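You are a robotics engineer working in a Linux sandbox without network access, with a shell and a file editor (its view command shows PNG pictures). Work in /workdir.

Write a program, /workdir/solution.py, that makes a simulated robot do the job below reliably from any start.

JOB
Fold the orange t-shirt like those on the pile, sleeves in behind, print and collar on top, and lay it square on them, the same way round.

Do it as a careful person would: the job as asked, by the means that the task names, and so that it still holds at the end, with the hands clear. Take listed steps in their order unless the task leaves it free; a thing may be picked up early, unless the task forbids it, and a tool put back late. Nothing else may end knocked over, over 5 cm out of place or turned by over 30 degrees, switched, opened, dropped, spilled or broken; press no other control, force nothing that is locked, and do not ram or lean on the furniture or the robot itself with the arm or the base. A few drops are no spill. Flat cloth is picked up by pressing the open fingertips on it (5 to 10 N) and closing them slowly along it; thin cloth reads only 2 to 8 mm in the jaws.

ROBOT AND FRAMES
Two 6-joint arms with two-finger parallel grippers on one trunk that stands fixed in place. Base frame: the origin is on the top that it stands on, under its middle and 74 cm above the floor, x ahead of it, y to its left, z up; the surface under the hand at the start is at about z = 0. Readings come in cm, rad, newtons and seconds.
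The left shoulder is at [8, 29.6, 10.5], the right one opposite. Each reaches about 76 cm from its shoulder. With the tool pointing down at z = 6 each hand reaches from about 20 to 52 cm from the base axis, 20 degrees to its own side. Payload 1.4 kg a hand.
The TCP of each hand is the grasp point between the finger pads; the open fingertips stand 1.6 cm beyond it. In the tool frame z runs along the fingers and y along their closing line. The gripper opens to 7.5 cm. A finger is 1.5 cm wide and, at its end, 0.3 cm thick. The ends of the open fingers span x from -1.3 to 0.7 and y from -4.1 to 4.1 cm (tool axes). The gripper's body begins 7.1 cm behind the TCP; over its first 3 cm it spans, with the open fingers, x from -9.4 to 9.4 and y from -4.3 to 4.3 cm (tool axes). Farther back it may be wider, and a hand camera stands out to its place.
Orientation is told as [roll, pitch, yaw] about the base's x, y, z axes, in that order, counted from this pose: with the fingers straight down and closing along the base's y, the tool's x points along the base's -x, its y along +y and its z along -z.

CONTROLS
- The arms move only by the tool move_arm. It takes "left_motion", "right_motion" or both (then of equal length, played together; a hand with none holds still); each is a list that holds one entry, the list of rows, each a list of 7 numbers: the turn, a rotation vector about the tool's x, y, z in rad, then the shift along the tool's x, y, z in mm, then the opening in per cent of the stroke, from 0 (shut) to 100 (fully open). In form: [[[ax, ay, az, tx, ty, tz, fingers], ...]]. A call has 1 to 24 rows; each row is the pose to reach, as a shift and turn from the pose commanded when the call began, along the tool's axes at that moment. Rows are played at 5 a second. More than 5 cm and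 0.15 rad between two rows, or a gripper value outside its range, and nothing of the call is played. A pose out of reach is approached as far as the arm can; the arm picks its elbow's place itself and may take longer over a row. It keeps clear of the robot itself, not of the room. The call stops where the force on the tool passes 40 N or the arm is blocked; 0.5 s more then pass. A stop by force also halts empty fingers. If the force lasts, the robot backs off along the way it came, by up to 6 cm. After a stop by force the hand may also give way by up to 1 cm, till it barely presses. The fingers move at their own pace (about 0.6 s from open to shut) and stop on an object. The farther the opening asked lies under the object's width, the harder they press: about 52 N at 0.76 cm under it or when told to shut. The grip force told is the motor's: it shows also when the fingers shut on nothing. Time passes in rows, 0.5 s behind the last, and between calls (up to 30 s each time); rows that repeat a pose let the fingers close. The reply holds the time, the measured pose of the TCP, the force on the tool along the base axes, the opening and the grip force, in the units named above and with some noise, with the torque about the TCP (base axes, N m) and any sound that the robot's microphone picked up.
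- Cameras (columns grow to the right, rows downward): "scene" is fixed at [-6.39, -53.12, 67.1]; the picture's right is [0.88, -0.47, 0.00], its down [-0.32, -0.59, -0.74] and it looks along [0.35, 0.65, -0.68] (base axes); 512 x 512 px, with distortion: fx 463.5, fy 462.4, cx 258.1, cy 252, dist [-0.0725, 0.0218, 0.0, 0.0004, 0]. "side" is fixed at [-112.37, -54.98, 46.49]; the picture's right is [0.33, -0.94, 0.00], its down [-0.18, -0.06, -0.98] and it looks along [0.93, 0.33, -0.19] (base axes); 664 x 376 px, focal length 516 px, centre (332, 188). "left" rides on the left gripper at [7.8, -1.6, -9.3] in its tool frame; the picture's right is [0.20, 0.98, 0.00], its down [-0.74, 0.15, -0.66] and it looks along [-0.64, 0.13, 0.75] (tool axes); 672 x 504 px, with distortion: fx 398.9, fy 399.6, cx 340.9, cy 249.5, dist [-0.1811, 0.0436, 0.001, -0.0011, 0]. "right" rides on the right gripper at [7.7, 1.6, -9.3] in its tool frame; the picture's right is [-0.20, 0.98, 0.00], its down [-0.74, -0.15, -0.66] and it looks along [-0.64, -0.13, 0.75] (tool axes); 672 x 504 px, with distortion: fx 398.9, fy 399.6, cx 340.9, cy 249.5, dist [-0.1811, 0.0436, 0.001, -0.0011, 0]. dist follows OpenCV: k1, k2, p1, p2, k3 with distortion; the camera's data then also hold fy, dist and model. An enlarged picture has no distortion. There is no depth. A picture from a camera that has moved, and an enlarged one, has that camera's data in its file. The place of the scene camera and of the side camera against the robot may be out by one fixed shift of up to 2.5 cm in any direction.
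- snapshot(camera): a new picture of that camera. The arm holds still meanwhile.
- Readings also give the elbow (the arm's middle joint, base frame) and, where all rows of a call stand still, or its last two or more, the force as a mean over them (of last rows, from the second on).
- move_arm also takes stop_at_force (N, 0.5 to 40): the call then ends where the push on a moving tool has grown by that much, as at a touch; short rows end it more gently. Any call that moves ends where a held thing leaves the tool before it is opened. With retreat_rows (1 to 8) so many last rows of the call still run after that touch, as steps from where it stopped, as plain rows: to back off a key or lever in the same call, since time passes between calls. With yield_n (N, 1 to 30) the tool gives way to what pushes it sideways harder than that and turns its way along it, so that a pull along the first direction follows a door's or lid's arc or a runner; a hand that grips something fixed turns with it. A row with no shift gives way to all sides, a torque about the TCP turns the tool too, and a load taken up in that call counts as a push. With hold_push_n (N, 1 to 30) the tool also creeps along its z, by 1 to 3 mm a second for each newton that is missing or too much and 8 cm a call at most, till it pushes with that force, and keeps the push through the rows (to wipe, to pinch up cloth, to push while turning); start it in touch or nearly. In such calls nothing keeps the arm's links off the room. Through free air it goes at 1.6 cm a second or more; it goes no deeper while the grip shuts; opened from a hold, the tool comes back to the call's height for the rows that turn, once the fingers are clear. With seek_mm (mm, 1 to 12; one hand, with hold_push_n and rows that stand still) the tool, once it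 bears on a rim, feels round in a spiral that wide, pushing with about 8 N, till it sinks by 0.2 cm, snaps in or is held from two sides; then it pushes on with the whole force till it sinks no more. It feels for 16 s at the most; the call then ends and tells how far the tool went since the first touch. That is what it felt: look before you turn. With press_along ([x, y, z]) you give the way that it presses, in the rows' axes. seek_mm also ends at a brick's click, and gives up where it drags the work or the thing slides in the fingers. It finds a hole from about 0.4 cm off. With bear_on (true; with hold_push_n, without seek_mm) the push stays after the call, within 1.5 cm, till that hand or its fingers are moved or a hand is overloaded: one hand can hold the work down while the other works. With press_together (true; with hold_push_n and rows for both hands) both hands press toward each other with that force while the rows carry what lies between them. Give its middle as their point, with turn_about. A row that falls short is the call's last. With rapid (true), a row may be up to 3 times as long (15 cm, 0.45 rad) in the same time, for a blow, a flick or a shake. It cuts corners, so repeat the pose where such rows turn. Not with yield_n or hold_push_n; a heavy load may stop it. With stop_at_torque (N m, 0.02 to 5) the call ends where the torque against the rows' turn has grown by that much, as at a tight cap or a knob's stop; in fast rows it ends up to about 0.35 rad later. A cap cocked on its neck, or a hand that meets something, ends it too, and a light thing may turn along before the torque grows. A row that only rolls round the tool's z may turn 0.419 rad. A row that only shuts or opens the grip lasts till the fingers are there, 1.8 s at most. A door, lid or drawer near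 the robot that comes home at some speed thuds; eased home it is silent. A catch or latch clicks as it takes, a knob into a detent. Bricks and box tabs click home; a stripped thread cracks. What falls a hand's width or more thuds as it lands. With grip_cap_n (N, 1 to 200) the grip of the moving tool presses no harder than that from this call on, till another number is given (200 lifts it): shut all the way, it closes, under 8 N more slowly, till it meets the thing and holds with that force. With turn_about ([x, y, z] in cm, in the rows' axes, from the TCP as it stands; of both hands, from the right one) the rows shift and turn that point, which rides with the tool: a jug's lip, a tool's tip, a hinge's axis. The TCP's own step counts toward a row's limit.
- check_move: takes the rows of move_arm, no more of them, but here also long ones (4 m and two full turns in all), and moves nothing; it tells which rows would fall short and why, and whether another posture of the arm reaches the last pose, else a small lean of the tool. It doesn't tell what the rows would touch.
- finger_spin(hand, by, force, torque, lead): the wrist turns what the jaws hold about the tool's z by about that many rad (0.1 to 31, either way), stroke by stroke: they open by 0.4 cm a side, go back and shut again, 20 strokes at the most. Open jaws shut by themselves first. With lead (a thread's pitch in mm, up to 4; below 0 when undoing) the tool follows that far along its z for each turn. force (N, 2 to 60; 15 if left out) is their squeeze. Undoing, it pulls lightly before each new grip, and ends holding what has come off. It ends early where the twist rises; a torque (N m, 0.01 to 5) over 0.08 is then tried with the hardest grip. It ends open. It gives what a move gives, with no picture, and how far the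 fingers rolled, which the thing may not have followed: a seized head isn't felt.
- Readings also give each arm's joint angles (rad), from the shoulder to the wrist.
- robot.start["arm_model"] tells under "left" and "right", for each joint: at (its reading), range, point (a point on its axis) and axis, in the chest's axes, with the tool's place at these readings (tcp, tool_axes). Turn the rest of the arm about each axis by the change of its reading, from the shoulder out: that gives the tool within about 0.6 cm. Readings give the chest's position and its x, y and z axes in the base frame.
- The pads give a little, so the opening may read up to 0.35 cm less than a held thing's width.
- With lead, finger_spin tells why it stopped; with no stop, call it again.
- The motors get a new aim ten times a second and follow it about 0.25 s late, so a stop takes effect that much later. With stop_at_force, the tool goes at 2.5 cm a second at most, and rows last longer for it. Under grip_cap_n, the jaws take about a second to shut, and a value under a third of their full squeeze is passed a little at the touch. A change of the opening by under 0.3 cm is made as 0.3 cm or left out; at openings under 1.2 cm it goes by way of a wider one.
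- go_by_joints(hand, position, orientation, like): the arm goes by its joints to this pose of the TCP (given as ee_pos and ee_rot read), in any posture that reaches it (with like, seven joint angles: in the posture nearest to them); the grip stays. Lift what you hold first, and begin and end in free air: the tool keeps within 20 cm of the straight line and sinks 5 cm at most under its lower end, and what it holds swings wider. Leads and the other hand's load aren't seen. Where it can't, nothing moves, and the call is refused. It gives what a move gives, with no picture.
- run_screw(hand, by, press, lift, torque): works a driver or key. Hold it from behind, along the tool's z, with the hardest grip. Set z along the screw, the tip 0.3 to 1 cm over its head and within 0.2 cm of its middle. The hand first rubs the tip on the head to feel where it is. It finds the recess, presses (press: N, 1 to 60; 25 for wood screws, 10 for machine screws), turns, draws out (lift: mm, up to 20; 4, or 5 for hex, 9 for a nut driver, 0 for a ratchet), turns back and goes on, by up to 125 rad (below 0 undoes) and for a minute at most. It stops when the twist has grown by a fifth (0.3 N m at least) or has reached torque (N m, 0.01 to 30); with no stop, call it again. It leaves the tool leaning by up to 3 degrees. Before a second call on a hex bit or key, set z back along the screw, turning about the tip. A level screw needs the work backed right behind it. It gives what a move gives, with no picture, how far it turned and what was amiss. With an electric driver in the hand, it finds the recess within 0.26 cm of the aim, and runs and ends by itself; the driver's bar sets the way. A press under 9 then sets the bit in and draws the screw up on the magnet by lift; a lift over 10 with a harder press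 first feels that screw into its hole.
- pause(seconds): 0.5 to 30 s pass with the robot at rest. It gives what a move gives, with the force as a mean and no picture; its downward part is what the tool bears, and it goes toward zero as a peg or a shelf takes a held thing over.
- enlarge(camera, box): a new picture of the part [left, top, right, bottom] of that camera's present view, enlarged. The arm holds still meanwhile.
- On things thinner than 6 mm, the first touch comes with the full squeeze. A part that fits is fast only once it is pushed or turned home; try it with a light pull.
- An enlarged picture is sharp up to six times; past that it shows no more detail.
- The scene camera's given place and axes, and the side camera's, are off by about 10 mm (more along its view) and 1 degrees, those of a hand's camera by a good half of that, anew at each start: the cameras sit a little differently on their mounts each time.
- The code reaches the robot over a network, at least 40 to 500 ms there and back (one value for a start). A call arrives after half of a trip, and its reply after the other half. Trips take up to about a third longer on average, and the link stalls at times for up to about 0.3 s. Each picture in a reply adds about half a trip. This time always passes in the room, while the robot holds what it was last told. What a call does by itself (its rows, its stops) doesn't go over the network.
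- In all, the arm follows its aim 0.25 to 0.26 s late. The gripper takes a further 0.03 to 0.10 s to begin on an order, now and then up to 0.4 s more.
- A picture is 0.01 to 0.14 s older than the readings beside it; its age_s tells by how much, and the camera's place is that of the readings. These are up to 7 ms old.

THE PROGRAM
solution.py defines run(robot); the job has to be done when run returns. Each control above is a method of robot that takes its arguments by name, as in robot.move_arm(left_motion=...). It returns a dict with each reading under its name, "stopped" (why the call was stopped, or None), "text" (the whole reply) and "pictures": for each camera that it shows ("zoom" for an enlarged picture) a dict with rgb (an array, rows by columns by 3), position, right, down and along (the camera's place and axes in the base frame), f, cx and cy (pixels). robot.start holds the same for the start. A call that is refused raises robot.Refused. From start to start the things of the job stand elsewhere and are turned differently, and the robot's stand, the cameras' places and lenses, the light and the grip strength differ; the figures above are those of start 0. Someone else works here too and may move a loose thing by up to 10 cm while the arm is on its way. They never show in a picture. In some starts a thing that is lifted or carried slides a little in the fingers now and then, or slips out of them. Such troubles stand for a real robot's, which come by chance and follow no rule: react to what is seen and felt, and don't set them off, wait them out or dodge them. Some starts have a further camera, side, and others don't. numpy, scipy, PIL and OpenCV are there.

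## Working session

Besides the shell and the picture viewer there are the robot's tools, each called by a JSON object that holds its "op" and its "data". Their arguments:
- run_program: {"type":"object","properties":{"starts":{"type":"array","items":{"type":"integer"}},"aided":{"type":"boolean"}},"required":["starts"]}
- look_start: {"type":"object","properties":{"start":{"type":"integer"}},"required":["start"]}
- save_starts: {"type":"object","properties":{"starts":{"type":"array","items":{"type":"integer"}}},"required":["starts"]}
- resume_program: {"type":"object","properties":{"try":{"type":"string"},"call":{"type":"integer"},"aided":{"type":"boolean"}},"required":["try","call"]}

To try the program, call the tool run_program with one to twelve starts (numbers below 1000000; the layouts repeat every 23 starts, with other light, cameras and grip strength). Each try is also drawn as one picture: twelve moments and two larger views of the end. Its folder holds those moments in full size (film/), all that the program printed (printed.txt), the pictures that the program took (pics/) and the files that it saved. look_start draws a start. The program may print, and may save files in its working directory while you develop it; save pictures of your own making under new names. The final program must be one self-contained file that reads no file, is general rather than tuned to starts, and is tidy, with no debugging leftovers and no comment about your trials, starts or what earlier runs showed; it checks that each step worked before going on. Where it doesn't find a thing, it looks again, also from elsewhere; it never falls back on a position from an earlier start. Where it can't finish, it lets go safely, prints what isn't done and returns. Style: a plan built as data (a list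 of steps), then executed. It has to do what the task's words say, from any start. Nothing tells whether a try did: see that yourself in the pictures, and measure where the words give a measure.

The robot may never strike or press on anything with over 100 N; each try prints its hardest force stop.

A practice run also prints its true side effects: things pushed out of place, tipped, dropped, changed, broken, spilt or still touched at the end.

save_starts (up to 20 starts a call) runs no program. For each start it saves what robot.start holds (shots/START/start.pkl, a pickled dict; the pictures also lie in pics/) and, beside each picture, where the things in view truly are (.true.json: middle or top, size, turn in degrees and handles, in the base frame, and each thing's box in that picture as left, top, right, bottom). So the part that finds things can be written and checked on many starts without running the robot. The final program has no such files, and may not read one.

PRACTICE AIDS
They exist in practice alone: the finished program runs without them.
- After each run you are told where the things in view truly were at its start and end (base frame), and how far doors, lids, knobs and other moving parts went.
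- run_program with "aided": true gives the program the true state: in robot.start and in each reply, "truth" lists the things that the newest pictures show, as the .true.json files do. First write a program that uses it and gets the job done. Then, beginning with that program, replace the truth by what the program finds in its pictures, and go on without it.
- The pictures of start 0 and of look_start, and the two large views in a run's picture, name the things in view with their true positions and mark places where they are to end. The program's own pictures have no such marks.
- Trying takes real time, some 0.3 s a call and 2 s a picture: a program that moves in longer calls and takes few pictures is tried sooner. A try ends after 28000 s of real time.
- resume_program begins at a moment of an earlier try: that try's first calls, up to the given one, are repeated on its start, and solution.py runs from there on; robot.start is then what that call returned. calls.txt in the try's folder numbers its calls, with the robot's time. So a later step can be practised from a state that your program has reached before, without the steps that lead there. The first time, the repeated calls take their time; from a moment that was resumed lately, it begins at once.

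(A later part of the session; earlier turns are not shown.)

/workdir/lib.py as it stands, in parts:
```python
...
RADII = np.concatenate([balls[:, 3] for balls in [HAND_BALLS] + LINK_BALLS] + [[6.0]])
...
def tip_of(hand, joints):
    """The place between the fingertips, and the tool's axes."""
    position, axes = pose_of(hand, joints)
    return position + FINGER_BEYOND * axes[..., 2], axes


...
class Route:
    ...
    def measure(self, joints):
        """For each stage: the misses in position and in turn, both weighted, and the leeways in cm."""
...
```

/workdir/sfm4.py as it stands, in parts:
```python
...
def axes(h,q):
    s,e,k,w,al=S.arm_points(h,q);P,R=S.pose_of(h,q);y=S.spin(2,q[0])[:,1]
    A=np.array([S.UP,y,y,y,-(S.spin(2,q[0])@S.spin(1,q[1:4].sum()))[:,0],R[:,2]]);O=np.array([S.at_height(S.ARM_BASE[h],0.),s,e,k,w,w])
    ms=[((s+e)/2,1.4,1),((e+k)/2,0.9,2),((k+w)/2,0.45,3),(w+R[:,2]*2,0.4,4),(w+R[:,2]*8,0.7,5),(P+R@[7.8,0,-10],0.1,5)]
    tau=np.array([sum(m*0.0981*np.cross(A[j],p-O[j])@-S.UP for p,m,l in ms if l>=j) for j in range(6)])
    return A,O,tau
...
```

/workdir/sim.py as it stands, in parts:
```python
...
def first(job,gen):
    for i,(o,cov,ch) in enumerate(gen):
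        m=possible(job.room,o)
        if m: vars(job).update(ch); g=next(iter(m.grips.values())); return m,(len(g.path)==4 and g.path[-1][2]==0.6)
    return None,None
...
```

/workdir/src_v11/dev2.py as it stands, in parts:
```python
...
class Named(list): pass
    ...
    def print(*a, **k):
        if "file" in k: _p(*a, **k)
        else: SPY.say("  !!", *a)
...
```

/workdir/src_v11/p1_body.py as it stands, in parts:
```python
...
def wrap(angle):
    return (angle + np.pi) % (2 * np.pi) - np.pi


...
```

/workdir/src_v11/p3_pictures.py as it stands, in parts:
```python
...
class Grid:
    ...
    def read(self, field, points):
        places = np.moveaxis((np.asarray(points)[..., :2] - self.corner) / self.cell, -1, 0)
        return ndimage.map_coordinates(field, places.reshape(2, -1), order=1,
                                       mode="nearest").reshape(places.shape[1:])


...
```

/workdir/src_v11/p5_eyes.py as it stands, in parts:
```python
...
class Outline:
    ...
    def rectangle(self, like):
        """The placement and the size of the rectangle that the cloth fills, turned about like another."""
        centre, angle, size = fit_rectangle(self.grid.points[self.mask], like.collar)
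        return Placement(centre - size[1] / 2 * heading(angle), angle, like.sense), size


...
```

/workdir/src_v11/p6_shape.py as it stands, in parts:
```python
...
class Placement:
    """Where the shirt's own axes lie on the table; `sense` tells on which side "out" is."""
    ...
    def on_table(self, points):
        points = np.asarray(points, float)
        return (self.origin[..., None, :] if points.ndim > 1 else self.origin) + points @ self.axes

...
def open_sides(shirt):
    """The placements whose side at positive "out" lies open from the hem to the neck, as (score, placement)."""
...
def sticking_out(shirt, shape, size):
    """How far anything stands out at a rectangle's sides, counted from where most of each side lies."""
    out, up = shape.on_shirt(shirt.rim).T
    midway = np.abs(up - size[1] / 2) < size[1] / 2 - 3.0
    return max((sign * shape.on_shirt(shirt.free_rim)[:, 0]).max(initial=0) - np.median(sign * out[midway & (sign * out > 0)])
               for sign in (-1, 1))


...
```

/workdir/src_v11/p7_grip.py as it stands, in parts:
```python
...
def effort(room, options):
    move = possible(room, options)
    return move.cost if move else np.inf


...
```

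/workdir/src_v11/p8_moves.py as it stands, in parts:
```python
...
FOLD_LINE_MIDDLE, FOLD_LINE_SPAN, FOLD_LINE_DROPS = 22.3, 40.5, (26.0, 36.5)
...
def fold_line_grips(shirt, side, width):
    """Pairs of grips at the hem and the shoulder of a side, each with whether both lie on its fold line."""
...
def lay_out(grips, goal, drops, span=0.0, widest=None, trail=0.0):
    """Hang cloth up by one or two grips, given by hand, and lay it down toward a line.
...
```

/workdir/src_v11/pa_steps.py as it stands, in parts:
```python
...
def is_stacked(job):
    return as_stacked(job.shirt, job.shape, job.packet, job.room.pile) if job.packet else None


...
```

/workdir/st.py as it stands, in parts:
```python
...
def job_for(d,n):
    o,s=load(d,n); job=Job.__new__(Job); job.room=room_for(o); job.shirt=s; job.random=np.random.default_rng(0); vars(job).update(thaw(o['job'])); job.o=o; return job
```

View /workdir/v/m.png

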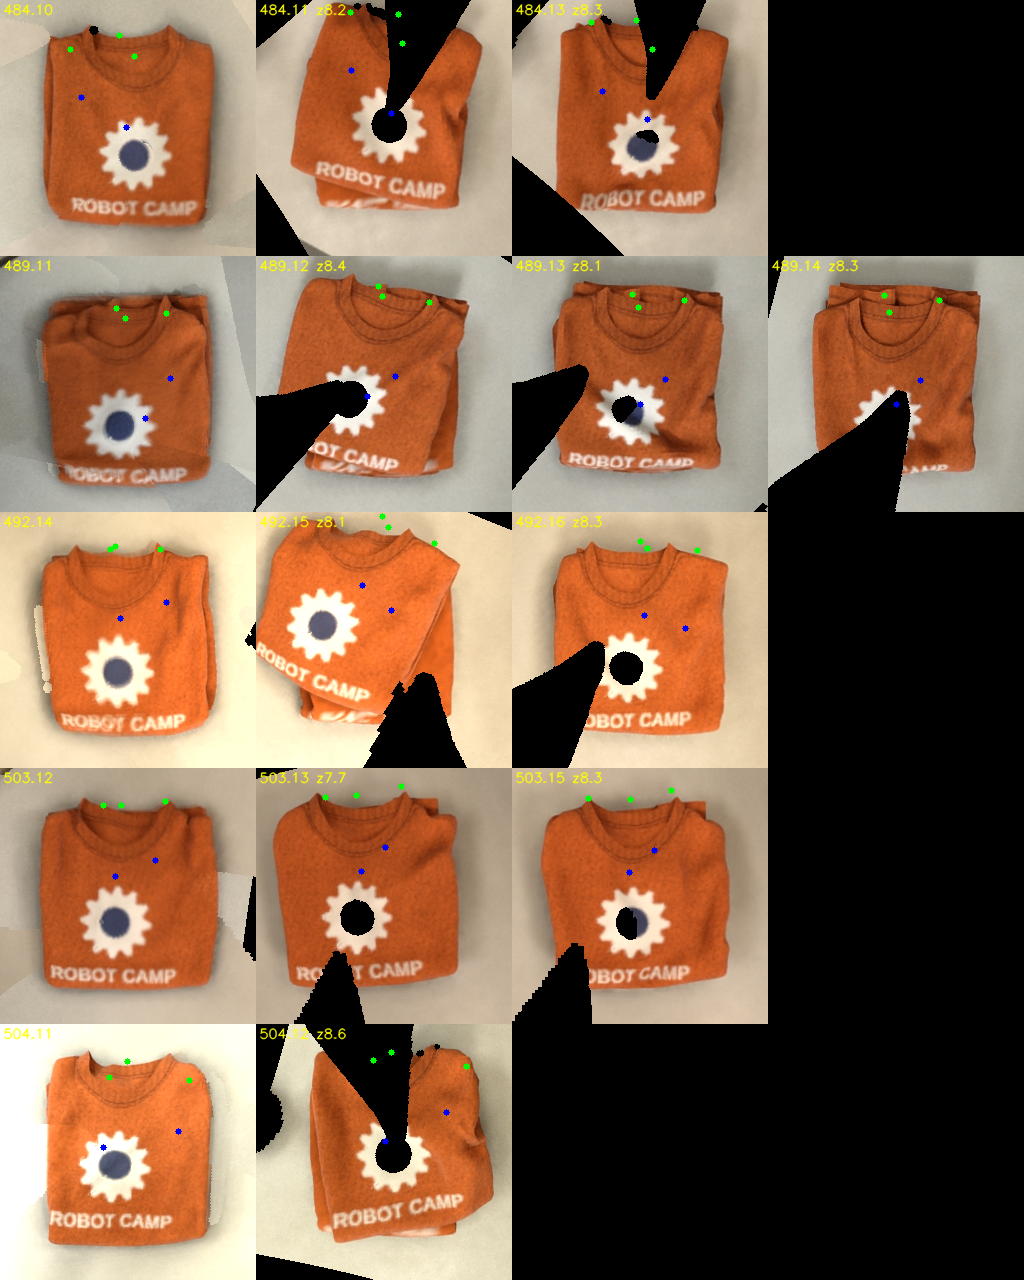

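```bash
cd /workdir; export OMP_NUM_THREADS=1; cat w8.py; rm -f v/m.png; timeout 500 python w8.py 044 | cut -c1-150; for s in 484 503 504 492; do grep -B1 "too little" runs/044_start$s/dev.txt | grep "^#" | cut -c1-170; done
```

```text
# all on-line T lays: why not half open
from w6 import *
I=[];L=[]
run=sys.argv[1]
for r in states(run):
    b=r['by']
    if not b or 'by_side' not in b['name'] or ' 44.5 ' not in b['line'] or b['broke']: continue
    s=outline(r)
    if s.area<950: continue
    score, side = fit_pattern(s, 0.25 * FREE_WEIGHTS + SLEEVELESS_WEIGHTS)[0]
    ends = side_ends(s, side); shape = Placement(side.origin, side.collar, -side.sense); out, up = shape.on_shirt(s.rim).T
    on = (out > 3) & (up > 4) & (up < 39)
    if on.sum()<20: continue
    line = np.polyfit(up[on], out[on], 1); folds = np.polyval(line, [0,36]); bulge = np.abs(out - np.polyval(line, up))[on].max()
    e=side.on_shirt(np.array(ends)) - [HEM_CORNER, SLEEVE_END]; t=r['truth']; ts=side.on_shirt(np.array(t['own_corners'][2:])); ts=ts[ts[:,0].argmax()]
    print('%s.%d'%(r['d'][9:],r['n']),b['line'].split(']')[1].split('(')[0].strip(),'%.2f'%score,'up' if s.print_area>2.5 else 'DN','%.1f'%np.linalg.norm(e[0]),e[1],ts-SLEEVE_END,folds,'%.1f'%bulge,'%.0f'%s.area,r['next']['name'][:4])
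484.6 81 -1 0.85 DN 0.8 [-3.3 -0.8] [-5.9  0.6] [ 8.3 10.8] 0.3 1332 side
485.4 -115 1 0.83 DN 2.0 [-1.1 -2.1] [-2.4 -0.7] [7.4 8.5] 0.7 1195 lay_
485.5 -109 1 0.88 up 0.5 [-2.9 -1.1] [-2.7 -1.6] [9.8 9.7] 0.2 1301 lay_
485.6 -110 1 0.89 DN 0.5 [-1.3 -3. ] [-2.6 -2.8] [ 9.2 10. ] 0.4 1292 side
489.6 -71 1 0.88 up 1.1 [-4.3 -1.3] [-7.6 -2.3] [9.  9.9] 0.8 1291 lay_
489.7 -76 1 0.89 DN 0.6 [-3.8 -1.3] [-8.1 -1.3] [10.1  9.2] 0.4 1280 side
491.6 133 1 0.65 DN 3.1 [-0.5 -1.6] [-0.7 -0.9] [ 6.5 10.3] 1.1 1200 lay_
491.7 133 1 0.70 up 3.0 [-1.2  0.5] [-1.3  0.2] [7.  9.3] 0.4 1202 lay_
491.8 133 1 0.46 DN 1.6 [-10.2   2.1] [-25.6   1.2] [ 8.5 12.7] 4.6 1168 lay_
492.6 -78 1 0.83 DN 0.8 [-8.1  1.1] [-13.4  -2.6] [10.4 12.2] 0.2 1347 lay_
492.7 -73 1 0.88 up 0.3 [-1.9 -2.1] [-2.8 -2.1] [9.9 8.6] 0.6 1298 lay_
492.8 -78 1 0.87 DN 0.5 [-2.9 -2.1] [-4.7 -2.3] [10.4  9.8] 0.3 1324 side
494.4 43 1 0.80 DN 0.7 [ 0.2 -2.4] [-1.6 -2.2] [8.5 8.6] 1.8 1261 lay_
494.5 62 -1 0.88 DN 0.3 [-0.8 -0.3] [-0.8  1.4] [13.2  9.3] 3.6 1367 lay_
494.7 43 1 0.84 up 1.0 [-0.9  0.3] [-2.3  1.4] [ 7.3 12.8] 1.6 1387 lay_
494.8 62 -1 0.90 up 0.9 [-1.3 -0.2] [-1.2  1.7] [14.3 12.5] 3.7 1457 lay_
494.9 43 1 0.88 up 0.4 [-0.9  0.8] [-2.3  1.8] [ 6.8 12.7] 2.7 1371 lay_
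494.10 62 -1 0.85 up 1.7 [-0.6 -1.2] [-0.5  0.8] [12.  11.3] 5.1 1378 lay_
494.11 43 1 0.88 up 0.4 [-0.7  0.6] [-2.   1.7] [ 6.5 13.2] 2.3 1383 lay_
494.14 62 -1 0.73 up 1.1 [-2.7 -2.8] [-2.5 -1.3] [10.9  7.5] 4.3 1222 -
495.4 82 -1 0.77 DN 1.3 [-0.6 -0.7] [-1.2 -0. ] [ 8.6 10. ] 0.4 1327 lay_
495.5 77 -1 0.81 up 0.3 [-2.5 -1.8] [-5.  -1.6] [ 9.2 11.2] 0.2 1350 lay_
495.6 77 -1 0.78 DN 0.1 [-2.3 -2.8] [-3.6 -3.2] [10.1  9.7] 0.4 1339 lay_
495.7 84 -1 0.83 up 0.4 [-2.2 -2. ] [-4.5 -1.5] [11.3 10.2] 0.4 1367 lay_
495.8 82 -1 0.78 DN 0.6 [-1.3 -2.8] [-2.1 -1.9] [9.2 9.4] 0.4 1312 lay_
495.9 77 -1 0.82 up 0.8 [-2.6 -3.3] [-4.8 -2.4] [10.8  9.7] 0.2 1335 lay_
495.10 77 -1 0.87 DN 0.3 [-2.  -2.2] [-2.5 -1.3] [10.   8.8] 0.5 1279 side
499.8 132 1 0.87 DN 0.7 [-0.6  1.4] [-2.7  1.3] [11.7 12.1] 1.5 1421 lay_
499.9 132 1 0.86 up 0.4 [-2.7 -0.8] [-5.4  0.1] [10.2 11.7] 0.2 1381 lay_
499.10 132 1 0.81 DN 0.2 [-8.1  0.4] [-15.5   0.6] [ 9.4 11.7] 0.3 1317 lay_
499.11 132 1 0.87 up 0.4 [-4.3  0.9] [-7.5 -0.9] [ 9.7 11.3] 0.3 1361 lay_
499.12 132 1 0.88 DN 0.3 [-6.3  1.6] [-12.1  -1.3] [9.4 9.5] 0.4 1278 side
500.4 42 1 0.88 DN 0.9 [0.7 0.3] [ 0.3 -0. ] [7.6 8.9] 0.7 1241 lay_
500.5 42 1 0.86 up 0.6 [ 0.3 -0.4] [0.1 0.1] [8.4 9.5] 0.4 1314 lay_
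500.6 42 1 0.87 DN 0.8 [-0.8 -1. ] [-0.9 -0.8] [8.3 7.7] 0.6 1230 side
500.15 42 1 0.84 DN 1.6 [-0.2  0.4] [-0.3  0.4] [6.3 7.3] 0.5 1172 lay_
500.16 42 1 0.88 up 0.5 [-4.2  1.5] [-7.4 -0. ] [7.1 9.7] 0.5 1240 -
501.6 -47 -1 0.89 DN 1.3 [ 0.2 -1.1] [-0.3 -1. ] [8.7 9. ] 0.3 1276 side
501.15 137 1 0.89 DN 0.5 [-0.4 -0.8] [-1.1  0.1] [7.  7.8] 0.4 1216 side
503.7 133 1 0.84 DN 0.1 [-0.7 -1.5] [-2.1 -0.4] [9.5 9.5] 0.2 1323 side
504.6 -125 1 0.90 up 0.3 [-1.7 -3.6] [-3.7 -2.7] [ 8.8 10.3] 0.4 1282 lay_
504.7 -103 1 0.92 DN 0.5 [-2.  -0.3] [-2.3  0.2] [9.1 8.9] 0.4 1260 side
#298 work move real=3314 t=547.8 R1(-22.6,-12.4,6.0) e(-0.5,0.1,-0.3) F(2.4,-2.5,-2.2) w0.38
#273 work move real=2172 t=416.1 L2(47.5,0.7,1.6) e(0.2,-0.5,-0.7) F(-0.2,1.3,-3.4) w0.4 R2(46.9,-14.5,2.2) e(0.1,0.2,-0.1) F(-5.7,-2.8,-2.8) w0.49
#319 work move real=2822 t=480.1 R2(47.7,-51.4,7.8) e(0.6,-0.7,1.5) F(-3.0,0.6,-2.5) w0.42
#321 work move real=3261 t=531.5 R1(-19.3,-10.4,6.0) e(-0.6,0.2,-0.2) F(5.3,-1.8,-3.9) w0.36
#340 work move real=3396 t=565.9 R1(-19.9,-9.6,6.3) e(-0.4,0.2,0.0) F(4.8,-2.9,-3.2) w0.36
#305 work move real=2474 t=479.4 L2(49.2,-0.4,2.0) e(0.8,-0.3,-0.4) F(-1.5,2.4,-3.6) w0.44 R2(51.6,-13.1,3.2) e(1.1,0.5,0.8) F(-2.6,-1.1,-2.6) w0.68
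```

```bash
cd /workdir; export OMP_NUM_THREADS=1; rm -f v/m.png; python sheet.py 044 300 5 494:4-11 495:4,6,8 491:6-8 499:8 2>&1 | tail -2 || true; ls v/m.png; cat sheet.py
```

```text
       ~~~^^^^
ValueError: invalid literal for int() with base 10: '4,6,8'
# sheet.py RUN size cols starts(with optional :a-b)
import sys,glob,cv2,numpy as np
sz,cols=int(sys.argv[2]),int(sys.argv[3]); I=[]
for a in sys.argv[4:]:
    k,_,r=a.partition(':'); lo,_,hi=(r or '0-99').partition('-'); hi=hi or lo
    for f in sorted(glob.glob('runs/%s_start%s/top*.png'%(sys.argv[1],k))):
        n=int(f.split('top')[1][:-4])
        if int(lo)<=n<=int(hi): im=cv2.resize(cv2.imread(f),(sz,sz),interpolation=cv2.INTER_AREA); cv2.putText(im,'%s.%d'%(k,n),(2,12),0,0.45,(0,255,255),1); I.append(im)
while len(I)%cols: I.append(0*I[0])
cv2.imwrite('v/m.png',np.vstack([np.hstack(I[i:i+cols]) for i in range(0,len(I),cols)]))ls: cannot access 'v/m.png': No such file or directory
```

View /workdir/v/m.png

```text
The path /workdir/v/m.png does not exist. Please provide a valid path.
```

```bash
cd /workdir; export OMP_NUM_THREADS=1; rm -f v/m.png; python sheet.py 044 300 5 494:4-11 495:4 495:6 495:8 491:6-8 499:8; grep SURVEY runs/044_start{494,491,499,500}/brief.txt | cut -c1-200
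```

```text
runs/044_start494/brief.txt:SURVEY [(44, 48.0), (134, 23.5), (-135, 22.0), (-44, 96.5)] left 21 [  9.2 -17.5] 62 -1 right 23 [17.6 24.4] -41 -1
runs/044_start491/brief.txt:SURVEY [(44, 48.5), (134, 22.0), (-135, 22.0)] left 8 [ 62.9 -18.6] 133 1 right 7 [17.1 14.3] -74 1
runs/044_start499/brief.txt:SURVEY [(43, 47.5), (132, 23.5), (-137, 23.0), (-46, 98.5)] left 10 [ 60.6 -18.6] 132 1 right 7 [13.5 15.9] -69 1
runs/044_start500/brief.txt:SURVEY [(42, 48.5), (132, 23.0), (-137, 22.0), (-47, 98.0)] left 13 [ 19.3 -23.4] 42 1 right 7 [16.  13.5] -71 1
```

View /workdir/v/m.png

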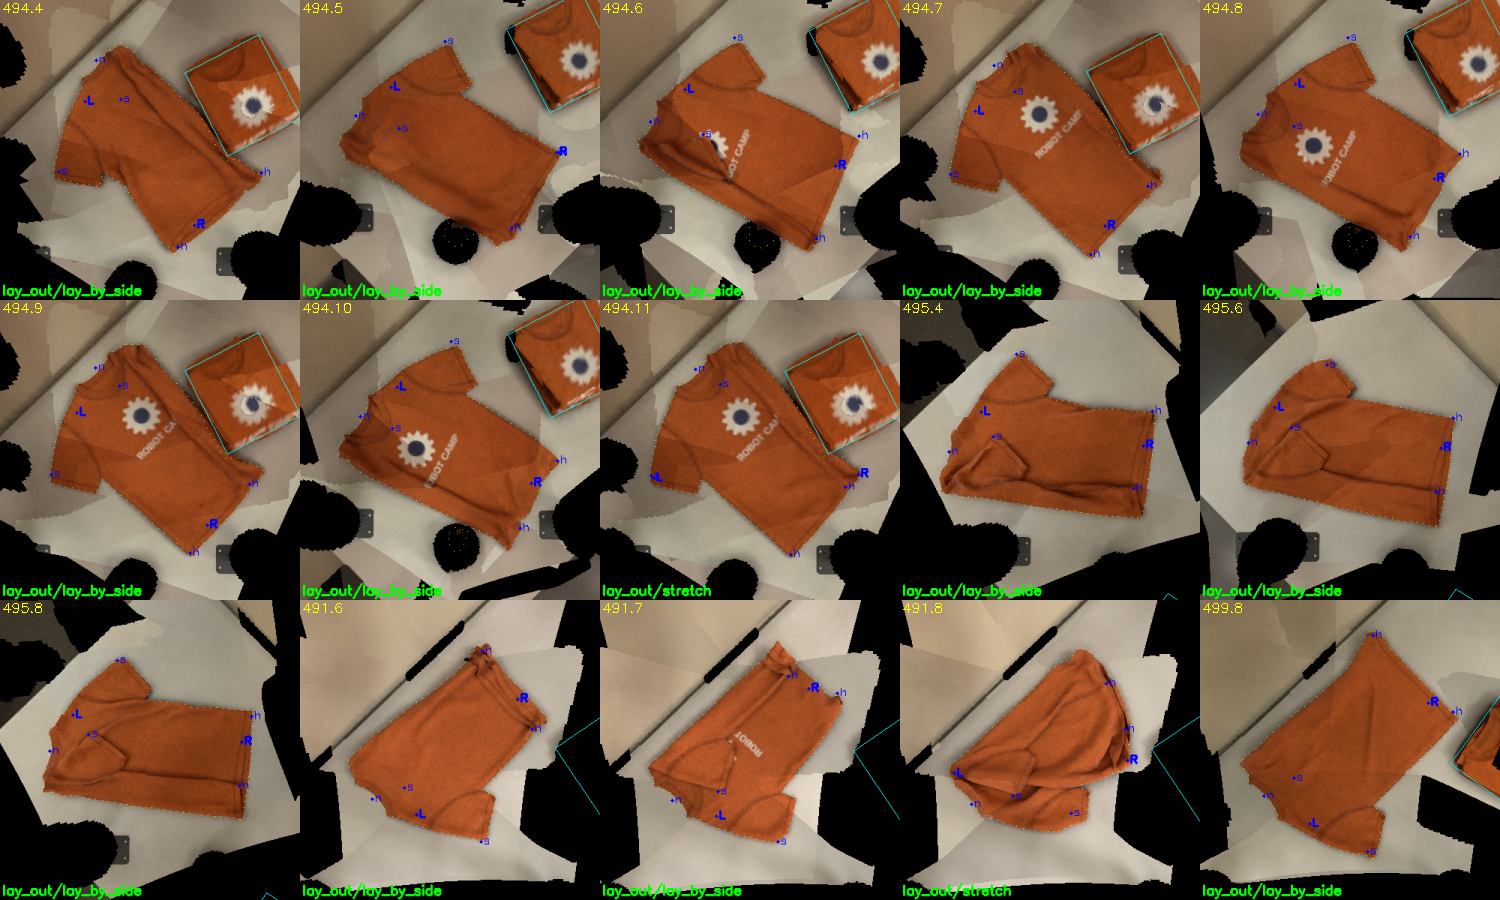

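```bash
cd /workdir; export OMP_NUM_THREADS=1; cat > w18.py <<'EOF'
from st import *
for n in (4,6,7,8):
    job=job_for('044_start494',n); sc,side=open_sides(job.shirt)[0]; out='%d sense %d:'%(n,side.sense)
    g=next(fold_line_grips(job.shirt,side,job.width))[0]
    for c,goal,hands in job.places:
        line = Placement(goal.on_table([job.width / 2, FOLD_LINE_MIDDLE]), goal.collar, goal.sense)
        out+=' %s%.1f(%d,%+d)=%.1f'%(hands[1][0],c,np.degrees(wrap(goal.collar)),goal.sense,effort(job.room,lay_out(dict(zip(hands, g)), line, FOLD_LINE_DROPS, FOLD_LINE_SPAN, 44.5, 6.0)))
    print(out,flush=True)
for d,n in (('485',9),('501',9),('495',13)):
    job=job_for('044_start'+d,n); sh,size=job.shirt.rectangle(job.shape); print(d,size,job.room.pile.size,'%.2f'%sticking_out(job.shirt,sh,size))
for d,n in (('489',12),('489',14),('492',16),('503',15),('484',13)):
    job=job_for('044_start'+d,n); f=is_stacked(job); p=job.room.pile; print(d,n,f.size,*f.marks,'|',*(f.handles-p.centre)@p.axes.T,p.size)
EOF
timeout 400 python w18.py; for r in 041 042 043; do echo $r $(for d in runs/${r}_start*; do grep -A9 "> half" $d/brief.txt | grep -E "crease" | sed -E 's/.*crease //'; done); done
```

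```text
4 sense -1: l21.4(62,-1)=1.8 l21.5(43,+1)=inf r22.8(-41,-1)=inf r22.9(-73,+1)=inf l24.6(69,-1)=1.8 r24.6(-81,+1)=inf r24.8(-67,+1)=inf l29.6(35,+1)=inf
6 sense 1: l21.4(62,-1)=inf l21.5(43,+1)=1.5 r22.8(-41,-1)=inf r22.9(-73,+1)=inf l24.6(69,-1)=inf r24.6(-81,+1)=inf r24.8(-67,+1)=inf l29.6(35,+1)=1.6
7 sense -1: l21.4(62,-1)=2.2 l21.5(43,+1)=inf r22.8(-41,-1)=inf r22.9(-73,+1)=inf l24.6(69,-1)=2.3 r24.6(-81,+1)=inf r24.8(-67,+1)=inf l29.6(35,+1)=inf
8 sense 1: l21.4(62,-1)=inf l21.5(43,+1)=2.8 r22.8(-41,-1)=inf r22.9(-73,+1)=inf l24.6(69,-1)=inf r24.6(-81,+1)=inf r24.8(-67,+1)=inf l29.6(35,+1)=2.8
485 [20.8 21.6] [20.5 22.6] 0.30
501 [22.7 21.6] [20.4 21.6] 1.17
495 [21.4 22.2] [20.8 22.3] 0.64
489 12 [20.4 21.4] [1.1 6.1] [ 0.8 20. ] | [  5. -11.] [-14.5  -5. ] [-8.3 15.4] [11.2  9.5] [20.5 21.8]
489 14 [19.9 21.9] [1.1 5.7] [ 1.2 19.2] | [  9.4 -10.9] [-10.5  -9.7] [-9.1 12.2] [10.8 11. ] [20.5 21.8]
492 16 [20.9 22.4] [1.6 7.7] [ 2.  21.5] | [  9.9 -11.5] [-11.  -10.6] [-10.   11.7] [10.9 10.8] [20.8 22.2]
503 15 [22.  22.6] [1.1 8. ] [ 0.4 21.9] | [ 11.5 -10.6] [-10.5 -11.6] [-11.5  10.9] [10.5 11.9] [20.5 22.7]
484 13 [20.7 23.3] [-0.7  8.3] [ 0.  21.9] | [  9.8 -10.6] [-10.9  -9.8] [-10.   13.4] [10.6 12.7] [20.6 22.3]
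041
042 0.0 0.0 0.2 0.1 8.0 6.6 0.0 0.0 0.0 0.2 0.2
043 0.0 0.0 0.1 0.1 0.0 0.0 0.0 0.0 0.3 0.0 0.0 0.0 0.6 0.9 2.4grep: runs/041_start1/brief.txt: No such file or directory
```

```bash
cd /workdir; export OMP_NUM_THREADS=1; cat > w19.py <<'EOF'
from st import *
import collections
T=collections.defaultdict(lambda:[0,0,0,0,0])
for d in sorted(os.path.basename(d) for r in '040 041 042 043 044'.split() for d in glob.glob('runs/%s_start*'%r)):
    B=open('runs/%s/brief.txt'%d).read().split('LOOK ')[1:]; k=int(d.split('start')[1])%23; key=None
    for a,b in zip(B,B[1:]):
        m=re.search(r'> lay_out/lay_by_side \[[^\]]*\] (-?\d+) (-?1) .* 44.5 ',a)
        if m and '!!' not in a:
            n=int(b.split()[0]); pr=float(re.search(r'print (\d+)',b).group(1)); key=(int(np.round(wrap(np.radians(int(m.group(1))))*180/np.pi/20)*20),int(m.group(2)),'tight' if k in (3,5,11,14,22) else '')
            if pr<3: T[key][0]+=1; T[key][1]+='ok is_half_open' in b
        if '> side_fold' in a and '!!' not in a and key: T[key][2]+='ok is_strip' in b
        if '> half_fold' in a and '!!' not in a and key: T[key][3]+=1; T[key][4]+='ok is_packet' in b
for k in sorted(T): print(k,'facedown %d half-open %d strip %d halved %d packet %d'%tuple(T[k]))
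EOF
python w19.py
```

```text
Traceback (most recent call last):
  File "/workdir/w19.py", line 5, in <module>
    B=open('runs/%s/brief.txt'%d).read().split('LOOK ')[1:]; k=int(d.split('start')[1])%23; key=None
      ~~~~^^^^^^^^^^^^^^^^^^^^^^^
FileNotFoundError: [Errno 2] No such file or directory: 'runs/041_start1/brief.txt'
```

```bash
cd /workdir; export OMP_NUM_THREADS=1; sed -i "s/'040 041 042 043 044'/'038 042 043 044'/" w19.py; python w19.py; cat > dbg.py <<'EOF'
from st import *
import lib
n=len(RADII); NAMES=['wall%d'%i for i in range(n-2)]+['stand%d'%i for i in range(n-3)]+['oshoulder%d'%i for i in range(n-6)]+['self%d'%i for i in range(13)]+['table%d'%i for i in range(4,n-1)]+['floor']+['pile%d'%i for i in range(4)]+['wrist']+['joint%d'%i for i in range(6)]
R0=lib.Route
class R(R0):
    def __init__(s,room,paths,starts,*a):
        super().__init__(room,paths,starts,*a); j=np.stack(list(s.ways.values()),1); first=np.array([starts[h] for h in paths]); p,_,l=s.measure(j); h=s.measure(j-np.diff(j,axis=0,prepend=first[None])/2)[2]
        N=[x[0]+'.'+q for x in paths for q in NAMES]+['arms']*99
        print('      pos %.1f@%d lee %.1f@%d %s half %.1f@%d %s of %d cost %.1f'%(np.abs(p).max(),np.abs(p).max(1).argmax(),l.min(),l.min(1).argmin(),N[l.min(0).argmin()],h.min(),h.min(1).argmin(),N[h.min(0).argmin()],len(j),s.cost),s.possible); lib.LAST=s
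lib.Route=R
EOF
cat > w20.py <<'EOF'
from dbg import *
for n in (4,6):
    job=job_for('044_start494',n); sc,side=open_sides(job.shirt)[0]
    g=next(fold_line_grips(job.shirt,side,job.width))[0]
    for c,goal,hands in job.places[:2]:
        line = Placement(goal.on_table([job.width / 2, FOLD_LINE_MIDDLE]), goal.collar, goal.sense); o=lay_out(dict(zip(hands, g)), line, FOLD_LINE_DROPS, FOLD_LINE_SPAN, 44.5, 6.0)
        print(n,side.sense,goal.sense,*[(h,q.point) for h,q in o[0].items()]); e=effort(job.room,o); print(e)
        if e>99:
            s=lib.LAST; np.set_printoptions(precision=1)
            for i in range(0,len(s.aims),2): print(i,*[np.r_[s.aims[i,k],tip_of(h,s.ways[h][i])[0]-s.aims[i,k],s.ways[h][i][[3,5]]] for k,h in enumerate(s.ways)])
EOF
python w20.py
```

```text
(-120, 1, '') facedown 6 half-open 4 strip 3 halved 3 packet 2
(-100, 1, '') facedown 17 half-open 6 strip 6 halved 6 packet 4
(-80, 1, '') facedown 15 half-open 7 strip 7 halved 5 packet 5
(-80, 1, 'tight') facedown 4 half-open 3 strip 3 halved 3 packet 0
(-60, 1, '') facedown 1 half-open 1 strip 1 halved 1 packet 1
(-40, -1, '') facedown 1 half-open 1 strip 1 halved 1 packet 0
(-40, -1, 'tight') facedown 5 half-open 4 strip 3 halved 3 packet 1
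(40, 1, '') facedown 7 half-open 2 strip 2 halved 2 packet 1
(40, 1, 'tight') facedown 15 half-open 4 strip 4 halved 4 packet 2
(60, -1, 'tight') facedown 3 half-open 0 strip 0 halved 0 packet 0
(80, -1, '') facedown 14 half-open 8 strip 7 halved 6 packet 4
(100, -1, '') facedown 2 half-open 0 strip 0 halved 0 packet 0
(120, -1, '') facedown 6 half-open 2 strip 2 halved 2 packet 2
(140, 1, '') facedown 12 half-open 4 strip 4 halved 3 packet 1
(140, 1, 'tight') facedown 1 half-open 1 strip 1 halved 1 packet 0
4 -1.0 -1.0 ('right', array([ 14.1, -14.6])) ('left', array([43.9, 11.6]))
      pos 1.2@7 lee 0.3@15 r.self11 half -1.2@16 r.self11 of 21 cost 0.9 True
      pos 1.2@7 lee 0.6@7 r.wrist half 0.7@15 r.self11 of 21 cost 0.7 True
1.7536491413022128
4 -1.0 1.0 ('right', array([ 14.1, -14.6])) ('left', array([43.9, 11.6]))
      pos 22.2@16 lee 0.1@17 r.self11 half 0.1@18 r.self11 of 21 cost 9.0 False
      pos 21.9@17 lee -0.9@18 r.self11 half -0.8@18 r.self11 of 21 cost 9.1 False
inf
0 [ 14.2 -14.6   7.   -0.2  -0.1  -0.    1.2   0.7] [43.9 11.6  7.  -0.2 -0.1 -0.   1.2  1.4]
2 [ 13.7 -14.4  17.2  -0.2  -0.   -0.2   1.4   0.8] [42.2 13.4 17.2 -0.3  0.  -0.1  1.4  1.5]
4 [ 12.9 -13.9  27.8   1.4   0.7  -0.3   1.4   0.7] [38.9 16.9 27.8  1.3  0.9 -0.3  1.4  1.6]
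6 [ 12.1 -13.4  38.2   3.1   2.4  -0.5   1.4   0.7] [35.6 20.5 38.2  2.5  2.9 -0.4  1.4  1.9]
8 [  9.1 -10.4  40.3   2.5   2.2  -0.5   1.4   0.8] [31.4 25.  40.3  2.3  2.3 -0.4  1.4  1.9]
10 [ 3.8 -4.8 34.   1.6  0.3 -0.4  1.4  1.1] [26.1 30.6 34.   2.2 -0.1 -0.4  1.4  1.9]
12 [ 6.  -7.1 27.9  0.3  0.2 -0.4  1.4  1. ] [33.  23.3 27.9  0.4  0.2 -0.4  1.4  1.8]
14 [ 10.1 -11.5  21.7   0.1   0.2  -0.2   1.4   0.7] [39.6 16.3 21.7  0.1  0.1 -0.3  1.4  1.7]
16 [ 16.2 -18.   15.3   1.8   4.3  -0.2   1.3   0.3] [45.7  9.8 15.3 -0.1  0.4  1.8  1.4  1.8]
18 [ 22.4 -24.5   9.    1.    4.9  -0.5   1.2  -0.2] [51.8  3.3  9.  -1.2  1.6  1.4  1.3  1.9]
20 [ 24.6 -26.9   1.5  -0.    0.    0.3   1.2  -0.6] [54.1  0.9  1.5 -0.1  0.1  0.2  1.3  1.9]
6 1.0 -1.0 ('right', array([ 18.3, -18.7])) ('left', array([36.7, 17.5]))
      pos 21.1@15 lee -1.0@16 r.self11 half -1.6@19 r.stand13 of 21 cost 8.5 False
      pos 6.3@15 lee -1.0@16 r.self11 half -1.6@19 r.stand13 of 21 cost 2.2 False
inf
0 [ 18.3 -18.7   7.    0.1  -0.2   0.    1.3  -0.5] [36.7 17.5  7.  -0.1 -0.1  0.   1.2 -1.6]
2 [ 18.5 -19.   17.2   0.1   0.1  -0.2   1.4  -0.5] [38.5 16.3 17.2 -0.2  0.2 -0.2  1.4 -1.6]
4 [ 19.  -19.7  27.8   0.4   1.5  -0.3   1.4  -0.5] [42.1 14.1 27.8  0.5  1.5 -0.3  1.4 -1.4]
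6 [ 19.4 -20.3  38.2   3.1   2.1  -0.9   1.4  -0.5] [45.7 11.8 38.2  0.3  4.2 -0.7  1.4 -1.2]
8 [ 23.1 -22.4  40.3   2.8  -0.2  -0.9   1.4  -0.7] [50.9  8.9 40.3 -0.1  2.1 -0.7  1.1 -1.1]
10 [ 29.9 -25.8  34.   -1.5  -0.4  -0.4   1.4  -0.9] [57.7  5.4 34.  -1.8 -0.1 -0.5  1.  -1.3]
12 [ 27.1 -24.4  27.9  -0.2  -0.1  -0.3   1.4  -0.8] [48.7 10.  27.9 -0.3  0.  -0.2  1.2 -1.5]
14 [ 21.8 -21.7  21.7  -0.4   4.4  -0.7   1.4  -0.2] [40.2 14.4 21.7  1.6  1.9  1.5  1.2 -1.4]
16 [ 13.8 -17.6  15.3  -0.3   4.1  -0.5   1.3   0.3] [32.3 18.4 15.3  1.1  2.1  1.5  1.1 -1.4]
18 [  5.9 -13.5   9.   -0.   -0.1   0.2   1.3   0.9] [24.3 22.5  9.   0.  -0.1  0.1  1.1 -1.3]
20 [  2.9 -12.    1.5   0.   -0.2   0.3   1.    1.2] [21.4 24.   1.5  0.1 -0.2  0.2  0.9 -1.1]
6 1.0 1.0 ('right', array([ 18.3, -18.7])) ('left', array([36.7, 17.5]))
      pos 1.0@7 lee 0.6@15 r.self11 half 0.4@15 r.self11 of 21 cost 0.7 True
      pos 1.1@10 lee 0.6@15 r.self11 half 0.4@15 r.self11 of 21 cost 0.8 True
1.5490875142412333
```

```bash
cd /workdir && wc -l src/*.py && cat build.sh && cat src/p1_body.py
```

```text
    72 src/base0.py
     1 src/cfg.py
    74 src/dev.py
   160 src/dev2.py
    22 src/e1.py
    13 src/e10.py
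    18 src/e11.py
    17 src/e12.py
    46 src/e13.py
    24 src/e14.py
    26 src/e15.py
    23 src/e16.py
    18 src/e17.py
    49 src/e2.py
    17 src/e20.py
    95 src/e3.py
   147 src/e4.py
   104 src/e5.py
    66 src/e6.py
    49 src/e7.py
    55 src/e8.py
    35 src/e9.py
    49 src/e_common.py
    78 src/kin0.py
    74 src/old_p3.py
   178 src/p1_body.py
   290 src/p2_motion.py
   121 src/p3_pictures.py
   135 src/p4_survey.py
   404 src/p5_eyes.py
   208 src/p6_shape.py
   268 src/p7_grip.py
   135 src/p8_moves.py
   113 src/p9_places.py
   312 src/pa_steps.py
    67 src/pb_plan.py
    57 src/x1.py
    66 src/x2.py
     3 src/x3.py
     1 src/x4.py
     3 src/x5.py
  3693 total
#!/bin/sh
cd /workdir; cat src/p[1-9a-c]_*.py > lib.py; cat lib.py "$@" > solution.py
"""Unfold a crumpled t-shirt, fold it like those on the pile and lay it on them."""
import collections
import contextlib
import copy
import itertools

import cv2
import numpy as np
from scipy import linalg, ndimage, optimize
from scipy.spatial.transform import Rotation

# ---------------------------------------------------------------- the robot's body
# Lengths are in cm, angles in rad. Joints: yaw, shoulder, elbow, wrist pitch, wrist yaw, roll.

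HANDS = ("left", "right")
OTHER = {"left": "right", "right": "left"}
SIDE = {"left": 1.0, "right": -1.0}
ARM_BASE = {hand: np.array([6.0, 30.0 * SIDE[hand]]) for hand in HANDS}
SHOULDER_OUT, SHOULDER_UP = 2.0, 10.5
UPPER_ARM, FOREARM, WRIST_LINK, FOREARM_BEND = 26.4, 25.22, 7.39, 0.2398
WRIST_IN_TOOL = np.array([-4.4, 0.0, -16.63])
JOINT_LOW = {"left": np.array([-3.019, -1.536, 0.5, -1.536, -1.45, -2.059]),
             "right": np.array([-2.583, -1.536, 0.5, -1.536, -1.45, -2.059])}
JOINT_HIGH = {"left": np.array([2.583, 2.059, 3.054, 1.536, 1.45, 2.059]),
              "right": np.array([3.019, 2.059, 3.054, 1.536, 1.45, 2.059])}
JOINT_STIFFNESS = np.array([80.0, 80.0, 80.0, 10.0, 10.0, 10.0])
JOINT_FRICTION = np.array([0.006, 0.008, 0.015, 0.014, 0.019, 0.022])
JOINT_DROOP = np.array([0.0, 0.006, -0.002, -0.003, 0.0, 0.0])
STROKE, FINGER_BEYOND = 7.5, 1.6
TOOL_DOWN = np.diag([-1.0, 1.0, -1.0])
UP = np.array([0.0, 0.0, 1.0])

# Balls that cover the hand: centre in the tool's axes, radius, share of the opening added to y.
HAND_BALLS = np.array([
    [-0.3, 0.3, 0.6, 1.0, 0.5], [-0.3, -0.3, 0.6, 1.0, -0.5],
    [-1.5, 1.0, -2.5, 1.8, 0.5], [-1.5, -1.0, -2.5, 1.8, -0.5],
    [-3.2, 1.3, -6.0, 2.6, 0.5], [-3.2, -1.3, -6.0, 2.6, -0.5],
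    [-4.4, 0.0, -9.5, 4.8, 0.0], [-4.4, 0.0, -13.0, 3.5, 0.0], [-4.4, 0.0, -16.6, 3.8, 0.0],
    [-8.0, 1.4, -7.0, 2.1, 0.5], [-8.0, -1.4, -7.0, 2.1, -0.5],
    [8.8, 0.0, -10.6, 3.4, 0.0], [3.0, 0.0, -11.3, 2.0, 0.0]])
WRIST_BALL, HAND_MARGINS = 8, np.array([2.0] * 11 + [3.2, 2.0])
# Balls that cover the wrist link, the forearm and the upper arm: centre in the link's axes, radius.
LINK_BALLS = [np.array([[-6.3, 0.0, 7.1, 4.1]]),
              np.array([[0.0, 0.0, 25.2, 5.1], [-1.5, 0.0, 19.6, 4.0], [-3.0, 0.0, 13.0, 4.1],
                        [-4.0, 3.5, 3.9, 5.1], [-4.0, -3.5, 3.9, 5.1]]),
              np.array([[0.5, 0.0, 25.7, 5.8], [0.0, 0.0, 18.5, 4.7], [0.0, 0.0, 9.0, 4.4], [0.0, 0.0, 0.0, 5.6]])]
RADII = np.concatenate([balls[:, 3] for balls in [HAND_BALLS] + LINK_BALLS] + [[6.0]])
TRUNK_BALLS = np.array([[0, 0, 2, 5.6], [0, 0, 7, 4.8]]
                       + [[-0.37 * (z - 8), 0, z, 2.8] for z in range(12, 60, 4)]
                       + [[-19, 0, 62, 4.0], [-15, 0, 70, 8.0]], float)
STAND_BALLS = np.concatenate([TRUNK_BALLS, [[6, y, 1, 4.2] for y in (-39, -21, 21, 39)]])
STAND_MARGINS = np.array([2.0] * 15 + [0.7] * 2 + [2.0] * 4)
# The way for both hands past the mast, and the posture in which the left arm reaches round it.
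PASSAGE = np.array([[3.0, 7.0], [-19.0, 19.0]])
ROUND_MAST_JOINTS = np.array([-1.68, 0.35, 1.05, 1.35, -0.95, -1.55])


def unit(v):
    return v / np.linalg.norm(v, axis=-1, keepdims=True)


def heading(angle):
    return np.stack([np.cos(angle), np.sin(angle)], -1)


def bearing(v):
    return np.arctan2(v[..., 1], v[..., 0])


def wrap(angle):
    return (angle + np.pi) % (2 * np.pi) - np.pi


def cross(first, second):
    return first[..., 0] * second[..., 1] - first[..., 1] * second[..., 0]


def soft_excess(value, width):
    return width * np.logaddexp(0, value / width)


def at_height(xy, z):
    xy = np.asarray(xy, float)[..., :2]
    return np.concatenate([xy, np.broadcast_to(z, xy.shape[:-1])[..., None]], -1)


def spin(axis, angle):
    """Rotation matrices about the x, y or z axis (0, 1, 2) for any array of angles."""
    angle = np.asarray(angle, float)
    i, j = (axis + 1) % 3, (axis + 2) % 3
    matrix = np.zeros(angle.shape + (3, 3))
    matrix[..., axis, axis] = 1.0
    matrix[..., i, i] = matrix[..., j, j] = np.cos(angle)
    matrix[..., j, i] = np.sin(angle)
    matrix[..., i, j] = -np.sin(angle)
    return matrix


def angle_between(first, second):
    return np.arccos(np.clip(((first * second).sum((-1, -2)) - 1) / 2, -1, 1))


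def joints_for(hand, position, axes):
    """The joint angles for a tool pose, and how far they stay from their limits."""
    wrist = np.asarray(position, float) + axes @ WRIST_IN_TOOL
    out = wrist[..., :2] - ARM_BASE[hand]
    yaw = bearing(out)
    local = spin(2, -yaw) @ axes
    pitch = np.arctan2(local[..., 0, 2], local[..., 2, 2]) % (2 * np.pi)
    swing = np.arcsin(np.clip(local[..., 1, 2], -1, 1))
    across = local[..., 0, :] * np.cos(pitch)[..., None] - local[..., 2, :] * np.sin(pitch)[..., None]
    roll = np.arctan2(-across[..., 1], across[..., 0])
    ahead = np.linalg.norm(out, axis=-1) - SHOULDER_OUT - WRIST_LINK * np.sin(pitch)
    above = wrist[..., 2] - SHOULDER_UP - WRIST_LINK * np.cos(pitch)
    stretch = (ahead ** 2 + above ** 2 - UPPER_ARM ** 2 - FOREARM ** 2) / (2 * UPPER_ARM * FOREARM)
    bend = np.arccos(np.clip(stretch, -1, 1))
    shoulder = np.arctan2(ahead, above) - np.arctan2(FOREARM * np.sin(bend),
                                                     UPPER_ARM + FOREARM * np.cos(bend))
    elbow = bend + FOREARM_BEND
    joints = np.stack([yaw, shoulder, elbow, pitch - shoulder - elbow, swing, roll], -1)
    slack = np.minimum(joints - JOINT_LOW[hand], JOINT_HIGH[hand] - joints).min(-1)
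    return joints, np.minimum(slack, 0.96 - stretch)


def arm_points(hand, joints):
    """The shoulder, the elbow and both wrist joints."""
    outward = at_height(heading(joints[..., 0]), 0.0)

    def along(pitch):
        return outward * np.sin(pitch)[..., None] + UP * np.cos(pitch)[..., None]

    pitches = np.cumsum(joints[..., 1:4], -1)
    shoulder = at_height(ARM_BASE[hand], SHOULDER_UP) + SHOULDER_OUT * outward
    elbow = shoulder + UPPER_ARM * along(pitches[..., 0])
    knuckle = elbow + FOREARM * along(pitches[..., 1] - FOREARM_BEND)
    return shoulder, elbow, knuckle, knuckle + WRIST_LINK * along(pitches[..., 2])


def pose_of(hand, joints):
    """The tool's position and axes for joint angles."""
    axes = (spin(2, joints[..., 0]) @ spin(1, joints[..., 1:4].sum(-1))
            @ spin(0, -joints[..., 4]) @ spin(2, joints[..., 5]))
    return arm_points(hand, joints)[3] - axes @ WRIST_IN_TOOL, axes


def tip_of(hand, joints):
    """The place between the fingertips, and the tool's axes."""
    position, axes = pose_of(hand, joints)
    return position + FINGER_BEYOND * axes[..., 2], axes


def balls_of(hand, joints, opening=STROKE):
    """The centres of the balls (see RADII) that cover the hand and the arm."""
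    position, axes = pose_of(hand, joints)
    local = HAND_BALLS[:, :3] + np.multiply.outer(opening, np.outer(HAND_BALLS[:, 4], [0, 1, 0]))
    balls = [position[..., None, :] + local @ np.swapaxes(axes, -1, -2)]
    roots, yaw = arm_points(hand, joints), spin(2, joints[..., 0])
    for link, local in zip((2, 1, 0), LINK_BALLS):
        axes = yaw @ spin(1, joints[..., 1:link + 2].sum(-1))
        balls.append(roots[link][..., None, :] + local[:, :3] @ np.swapaxes(axes, -1, -2))
    return np.concatenate(balls + [0 * position[..., None, :] + at_height(ARM_BASE[hand], 3.0)], -2)


def gaps(balls, radii, others, other_radii):
    """How far each ball is from the nearest of some others."""
    square = ((balls ** 2).sum(-1)[..., :, None] + (others ** 2).sum(-1)[..., None, :]
              - 2 * balls @ np.swapaxes(others, -1, -2))
    return (np.sqrt(np.abs(square)) - other_radii).min(-1) - radii


def gap(balls, radii, others, other_radii):
    return gaps(balls, radii, others, other_radii).min(-1)


def push_offset(hand, joints, force):
    """How far the soft joints have to be commanded past their place to push with a force (N)."""
    steps = pose_of(hand, joints + 1e-4 * np.eye(6))[0] - pose_of(hand, joints)[0]
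    return steps @ force / 1e-4 / 100 / JOINT_STIFFNESS
```

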